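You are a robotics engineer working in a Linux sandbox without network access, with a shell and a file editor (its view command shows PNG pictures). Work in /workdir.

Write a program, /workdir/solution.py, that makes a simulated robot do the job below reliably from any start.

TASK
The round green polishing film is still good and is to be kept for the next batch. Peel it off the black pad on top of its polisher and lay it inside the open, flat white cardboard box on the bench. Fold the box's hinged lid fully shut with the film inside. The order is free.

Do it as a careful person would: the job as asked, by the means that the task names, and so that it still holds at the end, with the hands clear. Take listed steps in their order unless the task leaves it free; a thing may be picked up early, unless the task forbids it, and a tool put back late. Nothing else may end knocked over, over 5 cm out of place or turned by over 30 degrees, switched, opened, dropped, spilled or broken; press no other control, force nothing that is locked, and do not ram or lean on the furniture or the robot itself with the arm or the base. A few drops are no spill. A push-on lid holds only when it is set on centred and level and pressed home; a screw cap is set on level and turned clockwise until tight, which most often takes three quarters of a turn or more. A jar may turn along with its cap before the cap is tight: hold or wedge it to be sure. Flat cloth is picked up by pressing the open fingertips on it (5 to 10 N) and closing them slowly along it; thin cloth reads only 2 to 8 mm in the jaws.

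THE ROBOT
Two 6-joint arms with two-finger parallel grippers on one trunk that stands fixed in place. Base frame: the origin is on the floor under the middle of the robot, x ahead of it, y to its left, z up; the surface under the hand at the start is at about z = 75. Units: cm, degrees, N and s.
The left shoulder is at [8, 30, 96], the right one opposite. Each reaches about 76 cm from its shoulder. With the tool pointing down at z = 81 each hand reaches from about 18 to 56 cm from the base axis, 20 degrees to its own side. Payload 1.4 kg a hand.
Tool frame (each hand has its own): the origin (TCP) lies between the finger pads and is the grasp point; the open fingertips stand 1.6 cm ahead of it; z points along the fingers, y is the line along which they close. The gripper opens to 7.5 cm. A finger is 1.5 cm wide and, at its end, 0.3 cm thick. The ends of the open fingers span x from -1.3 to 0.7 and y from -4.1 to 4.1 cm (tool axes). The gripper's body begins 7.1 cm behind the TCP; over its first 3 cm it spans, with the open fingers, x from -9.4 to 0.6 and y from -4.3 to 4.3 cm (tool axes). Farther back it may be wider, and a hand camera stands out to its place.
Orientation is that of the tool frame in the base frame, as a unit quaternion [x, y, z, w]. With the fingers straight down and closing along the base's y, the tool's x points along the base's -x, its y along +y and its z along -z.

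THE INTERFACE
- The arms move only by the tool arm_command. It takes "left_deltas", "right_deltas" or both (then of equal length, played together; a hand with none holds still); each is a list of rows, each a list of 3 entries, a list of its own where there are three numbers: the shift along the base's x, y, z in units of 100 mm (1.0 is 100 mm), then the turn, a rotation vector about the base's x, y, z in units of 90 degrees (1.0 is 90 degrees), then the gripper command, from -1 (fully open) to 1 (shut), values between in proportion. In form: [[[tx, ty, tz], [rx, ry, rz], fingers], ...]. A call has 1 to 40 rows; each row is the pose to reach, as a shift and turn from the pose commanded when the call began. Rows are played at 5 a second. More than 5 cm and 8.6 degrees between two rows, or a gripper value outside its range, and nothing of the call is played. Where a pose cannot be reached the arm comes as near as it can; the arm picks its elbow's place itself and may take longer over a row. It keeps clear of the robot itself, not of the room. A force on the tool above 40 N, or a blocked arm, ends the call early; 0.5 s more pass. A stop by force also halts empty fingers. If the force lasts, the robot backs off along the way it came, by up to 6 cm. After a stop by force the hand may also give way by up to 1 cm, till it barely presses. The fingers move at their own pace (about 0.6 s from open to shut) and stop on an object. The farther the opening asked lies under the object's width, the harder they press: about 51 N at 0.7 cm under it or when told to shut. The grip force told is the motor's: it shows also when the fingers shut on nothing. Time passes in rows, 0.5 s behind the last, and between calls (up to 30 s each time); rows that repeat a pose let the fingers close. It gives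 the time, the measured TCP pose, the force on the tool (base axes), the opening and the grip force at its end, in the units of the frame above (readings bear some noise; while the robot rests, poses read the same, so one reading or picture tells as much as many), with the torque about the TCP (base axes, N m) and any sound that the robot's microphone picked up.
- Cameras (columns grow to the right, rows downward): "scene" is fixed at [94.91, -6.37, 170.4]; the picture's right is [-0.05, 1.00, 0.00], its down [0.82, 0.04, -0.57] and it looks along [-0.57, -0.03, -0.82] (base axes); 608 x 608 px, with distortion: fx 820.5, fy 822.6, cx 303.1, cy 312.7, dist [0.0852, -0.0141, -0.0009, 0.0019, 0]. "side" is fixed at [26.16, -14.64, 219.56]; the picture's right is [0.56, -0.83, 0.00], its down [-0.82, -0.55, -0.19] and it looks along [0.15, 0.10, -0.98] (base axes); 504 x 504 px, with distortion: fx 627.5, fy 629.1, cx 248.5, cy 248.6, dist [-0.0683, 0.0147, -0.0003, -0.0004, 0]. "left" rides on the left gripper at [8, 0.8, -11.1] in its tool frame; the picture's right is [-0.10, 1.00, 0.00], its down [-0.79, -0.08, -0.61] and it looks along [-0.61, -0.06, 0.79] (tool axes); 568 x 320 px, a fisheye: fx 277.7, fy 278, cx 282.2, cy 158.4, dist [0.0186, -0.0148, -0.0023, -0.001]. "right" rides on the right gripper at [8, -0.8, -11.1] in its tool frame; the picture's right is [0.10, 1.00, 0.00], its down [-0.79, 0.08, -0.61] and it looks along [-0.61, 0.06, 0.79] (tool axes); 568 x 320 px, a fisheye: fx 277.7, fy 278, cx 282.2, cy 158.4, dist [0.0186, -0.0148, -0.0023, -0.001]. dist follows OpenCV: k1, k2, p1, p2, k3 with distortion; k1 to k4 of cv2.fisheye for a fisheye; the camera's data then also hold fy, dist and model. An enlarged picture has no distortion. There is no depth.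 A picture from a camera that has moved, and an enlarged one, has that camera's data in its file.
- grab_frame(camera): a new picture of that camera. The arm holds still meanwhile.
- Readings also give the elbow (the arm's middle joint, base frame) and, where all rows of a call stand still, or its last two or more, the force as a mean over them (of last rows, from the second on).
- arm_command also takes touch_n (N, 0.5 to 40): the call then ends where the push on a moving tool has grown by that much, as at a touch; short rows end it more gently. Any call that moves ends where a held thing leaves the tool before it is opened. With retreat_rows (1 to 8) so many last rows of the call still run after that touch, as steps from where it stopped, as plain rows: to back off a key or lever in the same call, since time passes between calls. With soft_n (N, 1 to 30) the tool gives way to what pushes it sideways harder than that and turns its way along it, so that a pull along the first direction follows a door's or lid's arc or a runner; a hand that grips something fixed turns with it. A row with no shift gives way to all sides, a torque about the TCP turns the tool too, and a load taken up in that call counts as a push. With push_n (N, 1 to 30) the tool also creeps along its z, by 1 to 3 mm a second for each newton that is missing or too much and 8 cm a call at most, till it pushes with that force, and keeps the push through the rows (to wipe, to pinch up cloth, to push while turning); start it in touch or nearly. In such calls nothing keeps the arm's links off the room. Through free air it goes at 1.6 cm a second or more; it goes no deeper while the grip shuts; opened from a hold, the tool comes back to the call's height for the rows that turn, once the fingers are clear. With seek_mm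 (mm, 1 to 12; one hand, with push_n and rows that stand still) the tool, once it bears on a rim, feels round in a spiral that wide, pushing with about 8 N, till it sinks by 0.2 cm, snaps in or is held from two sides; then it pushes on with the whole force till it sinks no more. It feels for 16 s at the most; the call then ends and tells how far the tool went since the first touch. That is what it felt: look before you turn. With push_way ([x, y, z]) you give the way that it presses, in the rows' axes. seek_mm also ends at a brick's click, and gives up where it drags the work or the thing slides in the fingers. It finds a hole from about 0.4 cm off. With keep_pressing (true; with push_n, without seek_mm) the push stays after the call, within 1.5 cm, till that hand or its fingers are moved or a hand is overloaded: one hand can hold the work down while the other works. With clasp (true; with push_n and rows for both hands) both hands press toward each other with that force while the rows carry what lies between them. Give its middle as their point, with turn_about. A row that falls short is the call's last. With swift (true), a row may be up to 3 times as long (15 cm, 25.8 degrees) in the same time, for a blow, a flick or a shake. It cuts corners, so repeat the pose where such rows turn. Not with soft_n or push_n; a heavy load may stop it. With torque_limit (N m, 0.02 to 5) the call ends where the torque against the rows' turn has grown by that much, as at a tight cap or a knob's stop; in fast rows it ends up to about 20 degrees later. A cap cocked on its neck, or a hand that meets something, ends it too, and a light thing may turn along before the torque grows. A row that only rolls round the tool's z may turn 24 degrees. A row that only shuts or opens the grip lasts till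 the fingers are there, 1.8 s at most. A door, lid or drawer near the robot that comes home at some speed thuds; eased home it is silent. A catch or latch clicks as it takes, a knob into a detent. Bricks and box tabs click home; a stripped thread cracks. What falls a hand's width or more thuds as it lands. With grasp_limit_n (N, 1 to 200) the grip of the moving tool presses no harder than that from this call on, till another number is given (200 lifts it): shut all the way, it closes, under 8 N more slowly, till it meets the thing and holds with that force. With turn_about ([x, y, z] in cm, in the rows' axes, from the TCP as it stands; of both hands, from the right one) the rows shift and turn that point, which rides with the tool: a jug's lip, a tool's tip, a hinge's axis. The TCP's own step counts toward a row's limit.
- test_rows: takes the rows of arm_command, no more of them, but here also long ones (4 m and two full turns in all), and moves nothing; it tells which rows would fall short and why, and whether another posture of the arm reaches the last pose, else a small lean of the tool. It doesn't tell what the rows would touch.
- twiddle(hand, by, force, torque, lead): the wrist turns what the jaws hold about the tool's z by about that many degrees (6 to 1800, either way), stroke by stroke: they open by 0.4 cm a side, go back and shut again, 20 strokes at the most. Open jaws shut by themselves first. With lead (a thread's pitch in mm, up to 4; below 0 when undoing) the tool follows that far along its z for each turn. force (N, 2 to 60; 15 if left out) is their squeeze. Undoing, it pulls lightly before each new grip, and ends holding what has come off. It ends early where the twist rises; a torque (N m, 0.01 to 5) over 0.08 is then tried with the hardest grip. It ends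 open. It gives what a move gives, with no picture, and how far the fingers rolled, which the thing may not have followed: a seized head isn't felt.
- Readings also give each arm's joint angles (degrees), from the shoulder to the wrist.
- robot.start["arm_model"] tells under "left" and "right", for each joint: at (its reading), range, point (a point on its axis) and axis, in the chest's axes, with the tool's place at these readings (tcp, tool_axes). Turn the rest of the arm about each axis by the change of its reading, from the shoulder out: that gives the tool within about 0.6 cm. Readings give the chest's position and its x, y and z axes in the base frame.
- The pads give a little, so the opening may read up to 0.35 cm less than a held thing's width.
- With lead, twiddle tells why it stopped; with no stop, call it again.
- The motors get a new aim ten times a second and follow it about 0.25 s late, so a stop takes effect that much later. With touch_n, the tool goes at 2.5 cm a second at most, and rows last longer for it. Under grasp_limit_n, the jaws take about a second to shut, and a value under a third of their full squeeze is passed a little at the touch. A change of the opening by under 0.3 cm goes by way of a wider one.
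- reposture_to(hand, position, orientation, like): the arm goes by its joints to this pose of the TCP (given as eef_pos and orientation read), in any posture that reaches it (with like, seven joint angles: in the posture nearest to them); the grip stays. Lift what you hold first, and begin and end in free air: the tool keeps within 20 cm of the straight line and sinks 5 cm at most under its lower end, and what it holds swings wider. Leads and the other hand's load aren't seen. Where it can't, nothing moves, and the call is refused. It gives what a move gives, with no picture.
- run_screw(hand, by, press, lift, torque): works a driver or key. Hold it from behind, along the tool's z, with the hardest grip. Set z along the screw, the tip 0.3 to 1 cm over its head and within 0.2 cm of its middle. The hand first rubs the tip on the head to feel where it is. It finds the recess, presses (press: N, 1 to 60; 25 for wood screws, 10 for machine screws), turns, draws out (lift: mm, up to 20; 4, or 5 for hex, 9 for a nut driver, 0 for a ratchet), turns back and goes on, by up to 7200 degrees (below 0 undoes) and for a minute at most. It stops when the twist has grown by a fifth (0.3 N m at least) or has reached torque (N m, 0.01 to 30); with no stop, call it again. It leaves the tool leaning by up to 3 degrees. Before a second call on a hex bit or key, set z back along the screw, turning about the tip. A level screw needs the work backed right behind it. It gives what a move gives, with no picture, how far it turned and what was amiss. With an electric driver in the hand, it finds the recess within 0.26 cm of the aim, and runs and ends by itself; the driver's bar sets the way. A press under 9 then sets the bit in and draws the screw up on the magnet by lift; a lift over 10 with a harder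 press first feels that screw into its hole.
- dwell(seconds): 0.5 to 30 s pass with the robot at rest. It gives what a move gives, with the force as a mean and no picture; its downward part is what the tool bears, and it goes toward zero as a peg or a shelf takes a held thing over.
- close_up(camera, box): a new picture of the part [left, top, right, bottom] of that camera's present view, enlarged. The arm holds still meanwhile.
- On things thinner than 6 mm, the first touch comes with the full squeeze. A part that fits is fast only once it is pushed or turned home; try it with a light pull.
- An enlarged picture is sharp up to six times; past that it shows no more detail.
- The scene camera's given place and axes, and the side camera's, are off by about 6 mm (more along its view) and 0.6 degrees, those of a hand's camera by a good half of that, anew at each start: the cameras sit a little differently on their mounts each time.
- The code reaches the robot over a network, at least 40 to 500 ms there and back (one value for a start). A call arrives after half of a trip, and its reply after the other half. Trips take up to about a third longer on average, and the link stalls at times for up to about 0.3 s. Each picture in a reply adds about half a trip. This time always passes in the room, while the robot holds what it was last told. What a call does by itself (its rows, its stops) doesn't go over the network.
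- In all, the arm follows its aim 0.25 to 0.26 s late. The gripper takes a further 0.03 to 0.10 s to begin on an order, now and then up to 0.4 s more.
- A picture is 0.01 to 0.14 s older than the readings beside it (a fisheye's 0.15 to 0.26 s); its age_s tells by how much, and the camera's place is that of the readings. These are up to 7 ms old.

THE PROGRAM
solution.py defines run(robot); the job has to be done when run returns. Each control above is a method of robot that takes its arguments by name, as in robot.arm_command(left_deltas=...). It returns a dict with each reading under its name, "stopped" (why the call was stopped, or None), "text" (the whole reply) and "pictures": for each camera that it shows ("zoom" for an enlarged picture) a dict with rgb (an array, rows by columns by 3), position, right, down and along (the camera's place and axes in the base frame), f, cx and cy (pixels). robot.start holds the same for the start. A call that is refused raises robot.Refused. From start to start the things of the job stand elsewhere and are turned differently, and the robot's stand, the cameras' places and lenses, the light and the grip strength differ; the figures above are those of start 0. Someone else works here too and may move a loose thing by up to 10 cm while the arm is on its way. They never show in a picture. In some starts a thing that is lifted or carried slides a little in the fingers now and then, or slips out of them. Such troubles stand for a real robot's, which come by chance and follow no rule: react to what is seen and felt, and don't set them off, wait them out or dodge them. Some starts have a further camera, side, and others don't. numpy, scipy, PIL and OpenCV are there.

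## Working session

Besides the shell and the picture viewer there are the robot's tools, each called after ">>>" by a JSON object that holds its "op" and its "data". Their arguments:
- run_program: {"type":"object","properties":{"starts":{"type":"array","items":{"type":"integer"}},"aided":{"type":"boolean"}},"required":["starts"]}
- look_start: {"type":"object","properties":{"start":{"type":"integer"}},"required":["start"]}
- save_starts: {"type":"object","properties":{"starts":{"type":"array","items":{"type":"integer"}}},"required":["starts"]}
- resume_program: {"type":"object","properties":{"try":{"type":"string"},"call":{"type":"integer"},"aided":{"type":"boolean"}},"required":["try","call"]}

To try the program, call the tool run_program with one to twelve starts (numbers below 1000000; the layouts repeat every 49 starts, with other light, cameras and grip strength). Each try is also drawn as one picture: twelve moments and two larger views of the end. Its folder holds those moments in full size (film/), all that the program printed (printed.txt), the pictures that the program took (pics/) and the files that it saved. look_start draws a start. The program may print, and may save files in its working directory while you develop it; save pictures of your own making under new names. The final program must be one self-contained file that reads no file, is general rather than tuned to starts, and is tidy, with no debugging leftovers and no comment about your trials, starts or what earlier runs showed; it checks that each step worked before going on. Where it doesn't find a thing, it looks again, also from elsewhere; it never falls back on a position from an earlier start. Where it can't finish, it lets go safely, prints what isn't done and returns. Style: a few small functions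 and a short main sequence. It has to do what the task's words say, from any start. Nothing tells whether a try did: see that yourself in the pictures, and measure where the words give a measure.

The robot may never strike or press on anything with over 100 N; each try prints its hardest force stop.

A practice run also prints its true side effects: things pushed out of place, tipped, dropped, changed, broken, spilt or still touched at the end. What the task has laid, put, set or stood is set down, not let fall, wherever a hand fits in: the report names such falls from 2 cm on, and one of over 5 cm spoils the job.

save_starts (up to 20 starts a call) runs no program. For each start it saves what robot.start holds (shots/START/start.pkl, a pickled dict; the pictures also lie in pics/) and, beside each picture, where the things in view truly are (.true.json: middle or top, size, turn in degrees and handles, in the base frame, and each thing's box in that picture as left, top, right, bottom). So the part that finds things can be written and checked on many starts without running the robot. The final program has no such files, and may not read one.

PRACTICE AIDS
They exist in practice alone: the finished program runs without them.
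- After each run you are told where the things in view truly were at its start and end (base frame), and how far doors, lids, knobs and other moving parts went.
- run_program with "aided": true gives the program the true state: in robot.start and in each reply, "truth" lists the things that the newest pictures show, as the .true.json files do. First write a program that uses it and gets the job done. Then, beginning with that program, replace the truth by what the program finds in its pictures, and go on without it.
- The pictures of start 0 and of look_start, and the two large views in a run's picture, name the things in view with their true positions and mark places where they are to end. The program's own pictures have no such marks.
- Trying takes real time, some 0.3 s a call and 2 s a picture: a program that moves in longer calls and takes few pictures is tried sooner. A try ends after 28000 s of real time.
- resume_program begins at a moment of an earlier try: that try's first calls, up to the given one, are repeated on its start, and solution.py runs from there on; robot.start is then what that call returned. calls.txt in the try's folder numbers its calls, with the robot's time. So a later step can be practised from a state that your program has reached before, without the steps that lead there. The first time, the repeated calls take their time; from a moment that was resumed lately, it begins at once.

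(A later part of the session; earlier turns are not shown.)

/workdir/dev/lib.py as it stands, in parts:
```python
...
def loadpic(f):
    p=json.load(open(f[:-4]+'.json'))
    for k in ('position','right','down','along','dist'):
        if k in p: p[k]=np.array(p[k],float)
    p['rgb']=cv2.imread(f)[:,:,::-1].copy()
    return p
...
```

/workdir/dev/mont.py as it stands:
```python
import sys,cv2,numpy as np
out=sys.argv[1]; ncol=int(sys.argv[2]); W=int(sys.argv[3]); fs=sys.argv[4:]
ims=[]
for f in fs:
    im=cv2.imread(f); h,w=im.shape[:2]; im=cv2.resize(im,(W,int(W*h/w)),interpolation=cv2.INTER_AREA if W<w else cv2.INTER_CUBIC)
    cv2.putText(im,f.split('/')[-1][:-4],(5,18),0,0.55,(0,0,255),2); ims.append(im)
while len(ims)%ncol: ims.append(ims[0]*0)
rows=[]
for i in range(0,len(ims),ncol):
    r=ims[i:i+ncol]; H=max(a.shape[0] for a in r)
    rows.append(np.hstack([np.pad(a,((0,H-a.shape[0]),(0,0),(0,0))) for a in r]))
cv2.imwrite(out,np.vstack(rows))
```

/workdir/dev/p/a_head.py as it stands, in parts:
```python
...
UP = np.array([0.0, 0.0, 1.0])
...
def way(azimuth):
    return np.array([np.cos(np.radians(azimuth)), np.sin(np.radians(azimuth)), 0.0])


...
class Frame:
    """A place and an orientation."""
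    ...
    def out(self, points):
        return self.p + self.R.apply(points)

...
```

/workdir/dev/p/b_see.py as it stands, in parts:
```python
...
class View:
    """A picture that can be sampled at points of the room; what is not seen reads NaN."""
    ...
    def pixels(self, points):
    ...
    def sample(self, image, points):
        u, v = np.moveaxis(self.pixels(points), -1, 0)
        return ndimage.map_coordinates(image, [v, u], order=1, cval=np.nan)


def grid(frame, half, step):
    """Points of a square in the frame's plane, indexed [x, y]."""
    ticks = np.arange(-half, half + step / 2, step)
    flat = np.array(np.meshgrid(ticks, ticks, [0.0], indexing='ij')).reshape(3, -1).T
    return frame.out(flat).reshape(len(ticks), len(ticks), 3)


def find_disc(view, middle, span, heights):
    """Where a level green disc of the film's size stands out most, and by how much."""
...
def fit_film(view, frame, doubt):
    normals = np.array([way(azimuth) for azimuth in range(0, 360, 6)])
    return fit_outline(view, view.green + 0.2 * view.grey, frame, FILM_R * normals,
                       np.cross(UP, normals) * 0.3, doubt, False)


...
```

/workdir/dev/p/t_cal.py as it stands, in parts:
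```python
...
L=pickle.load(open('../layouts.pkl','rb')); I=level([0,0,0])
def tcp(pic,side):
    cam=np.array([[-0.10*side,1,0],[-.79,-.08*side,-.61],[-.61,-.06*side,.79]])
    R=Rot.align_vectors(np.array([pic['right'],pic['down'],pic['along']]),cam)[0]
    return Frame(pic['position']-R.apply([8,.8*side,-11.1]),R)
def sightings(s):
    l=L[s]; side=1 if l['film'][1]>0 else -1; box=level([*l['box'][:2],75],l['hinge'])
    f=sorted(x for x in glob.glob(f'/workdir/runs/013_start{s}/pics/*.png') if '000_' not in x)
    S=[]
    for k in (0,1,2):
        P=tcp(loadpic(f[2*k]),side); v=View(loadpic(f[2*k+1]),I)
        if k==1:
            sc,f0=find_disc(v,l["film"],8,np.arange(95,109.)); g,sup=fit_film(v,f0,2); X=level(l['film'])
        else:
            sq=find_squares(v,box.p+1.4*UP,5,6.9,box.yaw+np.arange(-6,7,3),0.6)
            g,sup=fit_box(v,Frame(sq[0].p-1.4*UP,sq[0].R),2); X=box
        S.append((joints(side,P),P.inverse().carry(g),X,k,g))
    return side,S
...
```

```bash
cd /workdir; python3 dev/mont.py dev/m.png 4 480 runs/015_start0/pics/{026_right,074_right,115_right,121_right,027_zoom,075_zoom,116_zoom,122_zoom,066_zoom,105_zoom,124_zoom,138_zoom}.png;  cut -c1-250 runs/015_start7/log.txt | grep -v "find_disc\|lid_vote\|offsets\|fit_box" | sed -n '14,200p' | grep "slide_film:542\|peel\|snap\|fold\|film_off\|choose"
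```

```text
   choose pen 0.00 reach 8.5 clear 3.4 heading -2 tilt 66 q [-35.  61.  65. 114. -30. -15.]
#18 slide_film:542 l t 43.7 cmd [ 52.14   2.99 101.71] lag [ 1.07 -0.1   1.49] dR [-1.7 -2.9  0.8] w 0.02 F [ 5.7 -3.3  3.4]
      snap TRUE film [58.6, 3.2, 101.9] top 101.9 box [31.4, 4.7, 75.7] yaw -179.0 tilt 0 hinge -88 lid 125.0
   choose pen 0.00 reach 10.6 clear 2.0 heading -8 tilt 72 q [-44.  72.  96.  88. -34.  77.]
#26 peel_film:558 l t 56.9 cmd [ 42.91   5.23 112.75] lag [0.07 0.08 0.27] dR [-0.1 -0.2 -0.2] w 0.02 F [-1.5  4.2 -1.3]
#27 peel_film:559 l t 58.8 cmd [ 46.37   4.74 106.85] lag [-0.04 -0.02  0.56] dR [-0.5 -0.2  0.1] w 0.02 F [ 0.3 -0.6  3.6]
#30 peel_film:562 l t 60.7 cmd [ 47.59   4.94 103.19] lag [-0.07 -0.17  0.56] dR [-0.7 -0.4 -0.2] w 2.58 F [ 1.  -1.1  3.8]
#31 peel_film:563+ l t 62.9 cmd [ 51.13   4.62 102.04] lag [-0.26  0.27 -0.13] dR [-0.1  0.3  0.1] w 2.58 F [-3.1  2.5 -0.6]
#32 peel_film:563+ l t 63.9 cmd [ 51.31   4.18 102.72] lag [-0.12  0.2  -0.  ] dR [-0.   0.3  0.2] w 2.58 F [-2.   2.8  0.3]
#33 peel_film:563+ l t 64.7 cmd [ 51.17   4.25 102.59] lag [0.   0.09 0.15] dR [-0.1  0.2  0.2] w 2.58 F [-0.3  0.3  1.5]
#34 peel_film:563+ l t 65.5 cmd [ 51.05   4.37 102.44] lag [ 0.1  -0.09  0.37] dR [-0.3 -0.1  0.2] w 2.58 F [ 1.6 -1.8  0.9]
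#35 peel_film:564 l t 67.2 cmd [ 51.05   4.37 102.44] lag [ 0.13 -0.04  0.36] dR [-0.3 -0.1  0.2] w 0.16 F [ 0.9 -0.4  1.3]
      snap TRUE film [58.5, 3.2, 101.9] top 102.5 box [31.4, 4.7, 75.7] yaw -179.0 tilt 0 hinge -88 lid 125.0
#38 peel_film:565 l t 69.8 cmd [ 50.83   4.11 106.75] lag [ 0.08  0.05 -1.07] dR [ 0.8  0.6 -0.1] w 0.16 F [-0.3 -0.3 -2.4]
#39 peel_film:566 l t 72.6 cmd [ 42.91   5.23 112.75] lag [ 0.26 -0.25 -0.28] dR [ 0.3  0.3 -0.5] w 0.16 F [ 3.  -2.5 -2. ]
   #39 peel_film -> True TRUE film [48.9, 3.9, 108.5] top 112.4 box [31.4, 4.7, 75.7] yaw -179.0 tilt 0 hinge -88 lid 125.0
   choose pen 0.65 reach 8.9 clear 3.4 heading -17 tilt 30 q [-62.  88. 105. 141. -21.  49.]
      snap TRUE film [31.8, 4.7, 76.0] top 78.4 box [31.4, 4.7, 75.7] yaw -179.0 tilt 0 hinge -88 lid 125.0 inbox [0.01 0.4  0.3 ]
      snap TRUE film [31.7, 4.6, 75.4] top 75.4 box [31.4, 4.7, 75.7] yaw -179.0 tilt 0 hinge -88 lid 125.0 inbox [ 0.11  0.3  -0.3 ]
   #71 film_offset -> <[30.1   5.29 75.06] yaw -90.4 tilt [0. 0.]> [0.11 0.31 0.49] TRUE film [31.7, 4.6, 75.4] top 75.4 box [31.4, 4.7, 75.7] yaw -179.0 tilt 0 hinge -88 lid 125.0 inbox [ 0.11  0.3  -0.3 ]
   choose pen 1.26 reach 6.7 clear 4.2 heading -45 tilt 20 q [-69.  53.  50. 165.  -8.  68.]
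#72 fold_lid:630 l t 111.3 cmd [ 28.71   5.61 100.  ] lag [-0.05  0.04 -0.22] dR [ 0.9 -0.   0.1] w 0.0 F [ 3.1 -3.   0. ]
#73 fold_lid:631 l t 116.8 cmd [ 29.57 -13.16  96.19] lag [0.22 0.12 0.6 ] dR [-0.4 -0.6  0.7] w 0.0 F [0.  2.1 0. ]
#74 fold_lid:632 l t 120.5 cmd [ 29.59 -10.16  86.19] lag [-0.06 -0.11 -0.03] dR [ 0.2 -0.5  0.3] w 0.0 F [ 3.1 -9.8  0. ]
#76 fold_lid:633 l t 132.4 cmd [29.76 10.68 78.56] lag [ 0.08 -0.06  0.58] dR [-0.1 -0.6  0.4] w 0.0 F [ 0.4 -1.7  2. ]
#77 fold_lid:634 l t 134.6 cmd [29.76 10.68 77.46] lag [ 0.18 -0.05  0.6 ] dR [-0.  -0.6  0.3] w 0.0 F [-0.2 -0.5  1.4]
#78 fold_lid:635 l t 138.2 cmd [29.76 10.68 84.56] lag [-0.13  0.32 -0.16] dR [0.7 0.2 0.1] w 0.0 F [-0.1  1.1 -1.8]
#79 fold_lid:636 l t 141.1 cmd [29.76 10.68 94.56] lag [-0.04  0.18 -0.25] dR [0.7 0.2 0.1] w 0.0 F [ 0.4  0.6 -2. ]
   #79 fold_lid -> None TRUE film [32.3, 6.7, 75.4] top 75.4 box [32.0, 6.5, 75.7] yaw -177.0 tilt 0 hinge -87 lid 0.4 inbox [-0.18  0.31 -0.3 ]
```

View /workdir/dev/m.png

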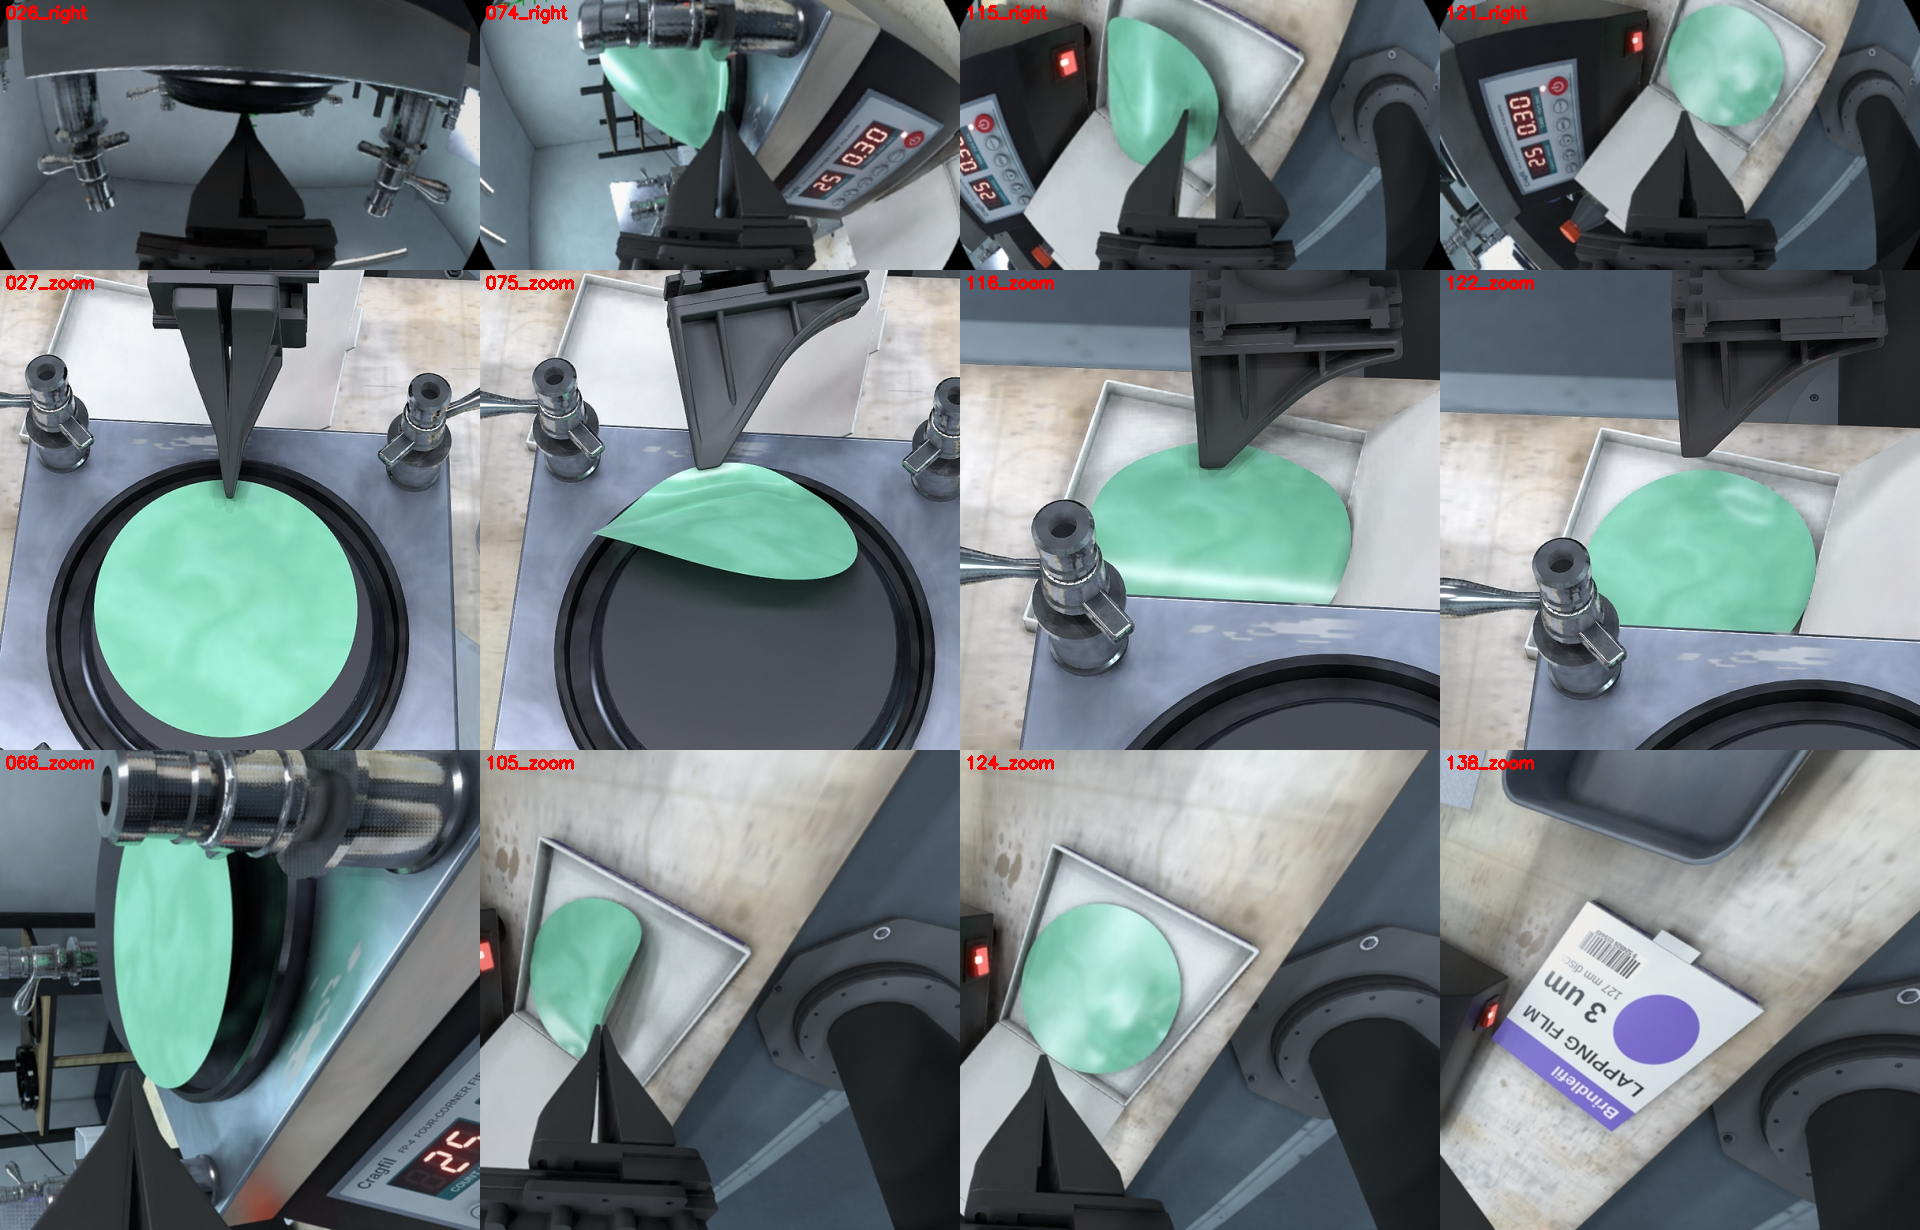

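```bash
cd /workdir/dev/p; cat > t_prof.py <<'E'
from t_cal import *
ims=[]
for f,true,pad in (('015_start0/pics/020_zoom',[71.8,-6.9,101.9],[71.8,-6.9,101.9]),('015_start0/pics/066_zoom',[68.3,-7.9,101.9],[71.8,-6.9,101.9])):
    v=View(loadpic('/workdir/runs/'+f+'.png'),I); sc,d=find_disc(v,true,6,np.arange(95,106.)); g,cl=fit_film(v,d,2)
    Rl=Rot.align_vectors([g.R.apply(UP)],[UP])[0]; c=Frame(g.p+Rl.apply(np.array(pad)-true),Rl)
    im=cv2.resize(np.clip(255*(v.picture['rgb'][...,::-1]/255.)**.55,0,255).astype(np.uint8),None,fx=2,fy=2,interpolation=cv2.INTER_CUBIC)
    for r,z,col in ((6.75,0,(0,0,255)),(7.4,-.5,(0,255,255)),(7.4,-1.7,(255,255,0)),(9.2,-2.2,(255,0,255)),(9.2,-3.4,(255,0,0))):
        for u in v.pixels(c.out(np.array([r*way(a)+z*UP for a in range(0,360,6)]))): cv2.circle(im,tuple(((u+.25)*2).astype(int).tolist()),2,col,-1)
    ims.append(cv2.resize(im,(950,950)))
cv2.imwrite('../m.png',np.hstack(ims))
E
python3 t_prof.py
```

```text
(no output)
```

View /workdir/dev/m.png

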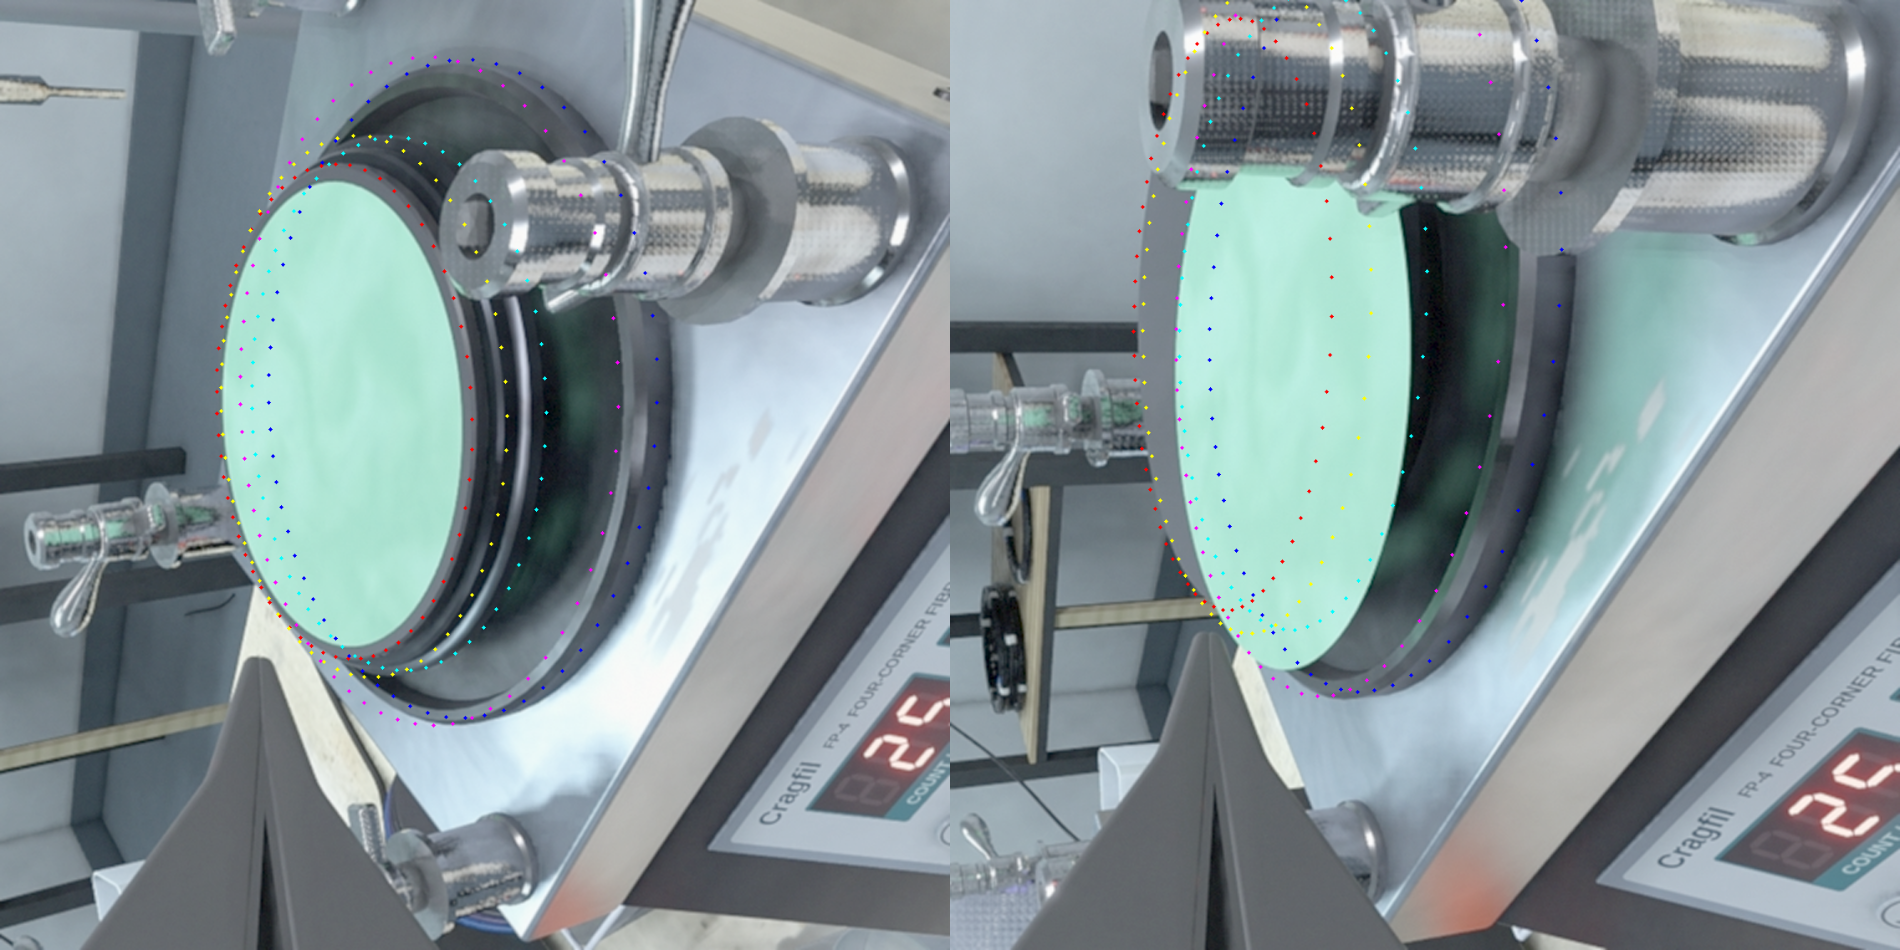

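```bash
cd /workdir/dev/p; cat > t_tip.py <<'E'
from t_cal import *
ims=[]
for s in (0,13,16,19,23,29,34,7):
    side=1 if L[s]['film'][1]>0 else -1
    f=sorted(x for x in glob.glob(f'/workdir/runs/013_start{s}/pics/*.png') if '000_' not in x)
    p=loadpic(f[6]); v=View(p); P=tcp(p,side); u=v.pixels(P.out(np.array([[0.7,0,1.6],[0,0,1.6],[-.7,0,1.6],[.6,0,-7.1]])))
    im=cv2.resize(p['rgb'][110:320,200:370,::-1],None,fx=3,fy=3,interpolation=cv2.INTER_CUBIC)
    for a in u: cv2.circle(im,tuple(((a-[200,110]+.33)*3).astype(int).tolist()),3,(0,0,255),-1)
    cv2.putText(im,str(s),(5,25),0,.8,(0,0,255),2); ims.append(im)
cv2.imwrite('../m.png',np.vstack([np.hstack(ims[:4]),np.hstack(ims[4:])]))
E
python3 t_tip.py
```

```text
(no output)
```

View /workdir/dev/m.png

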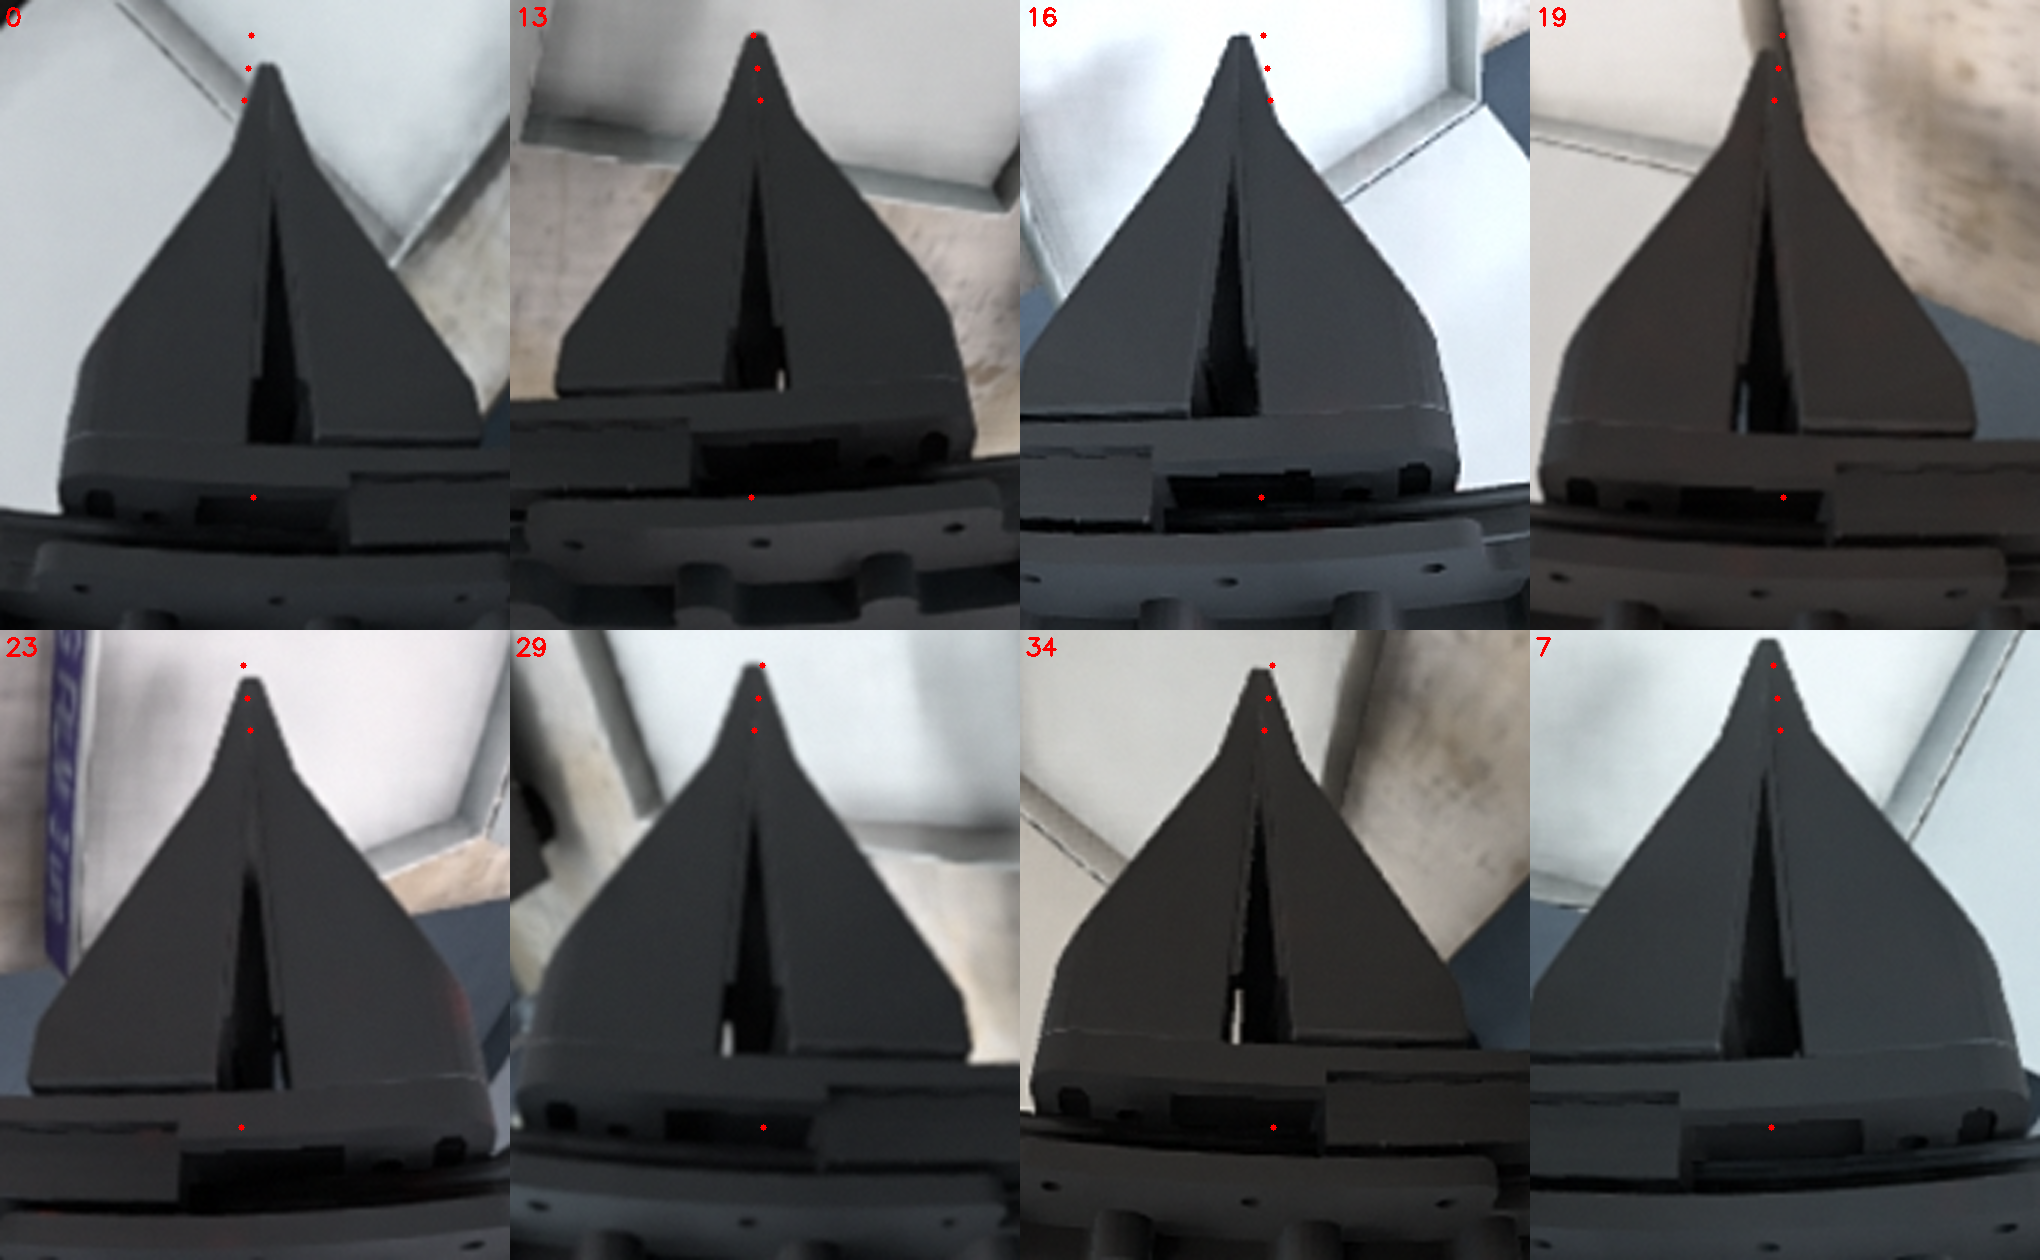

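```bash
cd /workdir; python3 dev/mont.py dev/m.png 4 480 shots/{0,3,8,16,19,23,28,40}/pics/*_{left,right}.png
```

```text
(no output)
```

View /workdir/dev/m.png

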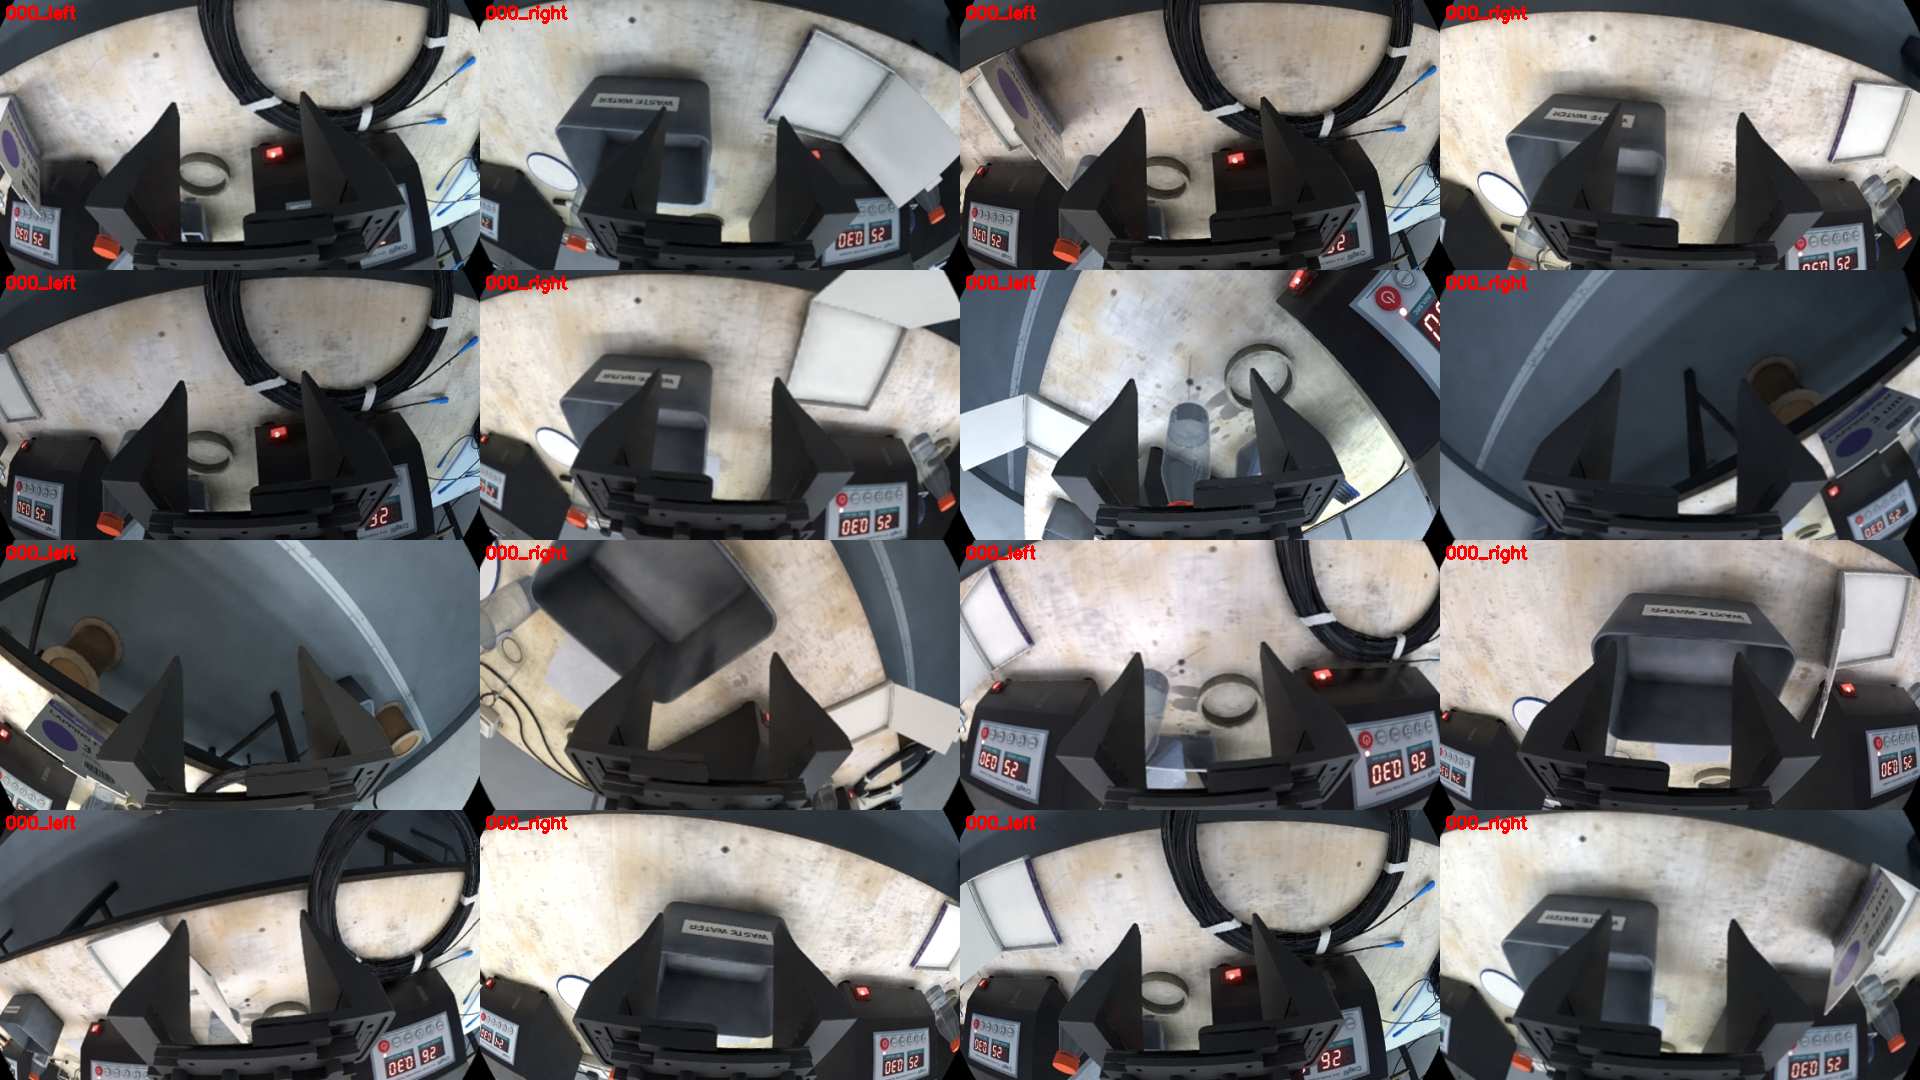

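```bash
cd /workdir/dev/p; cat > t_tip.py <<'E'
from t_cal import *
from lib import rays
# back-project silhouettes on the plane x=0.65
import matplotlib; matplotlib.use('Agg'); import matplotlib.pyplot as plt
fig,ax=plt.subplots(2,4,figsize=(20,11)); D={}
for a,s in zip(ax.ravel(),(0,13,16,19,23,29,34,7)):
    side=1 if L[s]['film'][1]>0 else -1
    f=sorted(x for x in glob.glob(f'/workdir/runs/013_start{s}/pics/*.png') if '000_' not in x and 'zoom' not in x)
    ps=[loadpic(x) for x in f]; v=View(ps[0]); P=tcp(ps[0],side); G=np.max([View(p).grey for p in ps],0)
    Y,Z=np.meshgrid(np.arange(-4,4,.02),np.arange(3,-7,-.02))
    im=v.sample(G,P.out(np.stack([0*Y+.65,Y,Z],-1).reshape(-1,3))).reshape(Y.shape)
    a.imshow(im,extent=(-4,4,-7,3),cmap='gray'); a.grid(color='r',lw=.4); a.set_xticks(range(-4,5)); a.set_yticks(range(-7,4)); a.set_title(str(s))
plt.tight_layout(); plt.savefig('../m.png',dpi=90)
E
python3 t_tip.py 2>&1 | tail -3
```

```text
    import matplotlib; matplotlib.use('Agg'); import matplotlib.pyplot as plt
    ^^^^^^^^^^^^^^^^^
ModuleNotFoundError: No module named 'matplotlib'
```

View /workdir/dev/m.png

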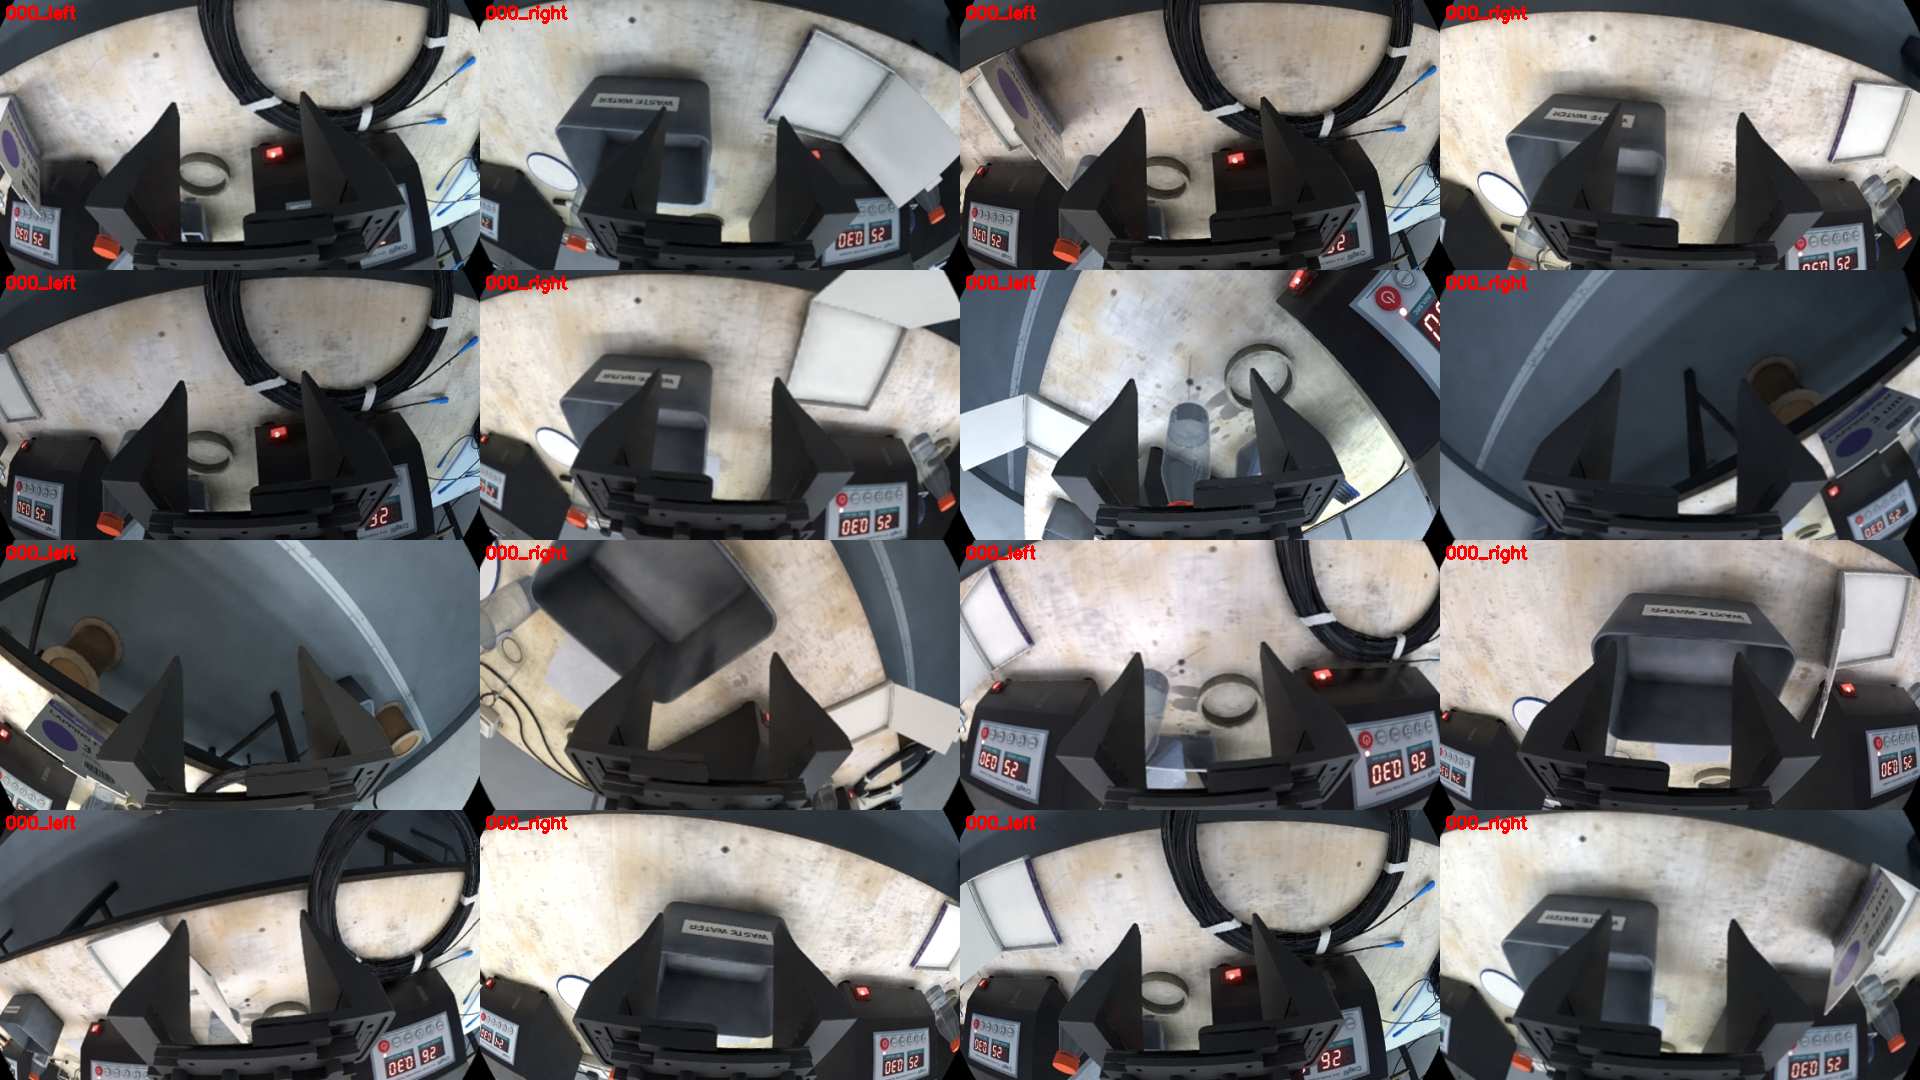

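```bash
cd /workdir/dev/p; cat > t_tip.py <<'E'
from t_cal import *
ims=[]
for s in (0,13,16,19,23,29,34,7):
    side=1 if L[s]['film'][1]>0 else -1
    f=sorted(x for x in glob.glob(f'/workdir/runs/013_start{s}/pics/*.png') if '000_' not in x and 'zoom' not in x)
    ps=[loadpic(x) for x in f]; v=View(ps[0]); P=tcp(ps[0],side); G=np.max([View(p).grey for p in ps[:2]],0)
    Y,Z=np.meshgrid(np.arange(-4,4,.025),np.arange(3,-7,-.025))
    im=v.sample(G,P.out(np.stack([0*Y+.65,Y,Z],-1).reshape(-1,3))).reshape(Y.shape)
    im=cv2.cvtColor(np.nan_to_num(im).astype(np.uint8),cv2.COLOR_GRAY2BGR); im[::40,::2]=im[::2,::40]=(0,0,255)[0]; im[::40,::2,2]=255; im[::2,::40,2]=255
    cv2.putText(im,str(s),(5,25),0,.8,(0,0,255),2); ims.append(im)
cv2.imwrite('../m.png',np.vstack([np.hstack(ims[:4]),np.hstack(ims[4:])]))
E
python3 t_tip.py 2>&1 | tail -3
```

```text
(no output)
```

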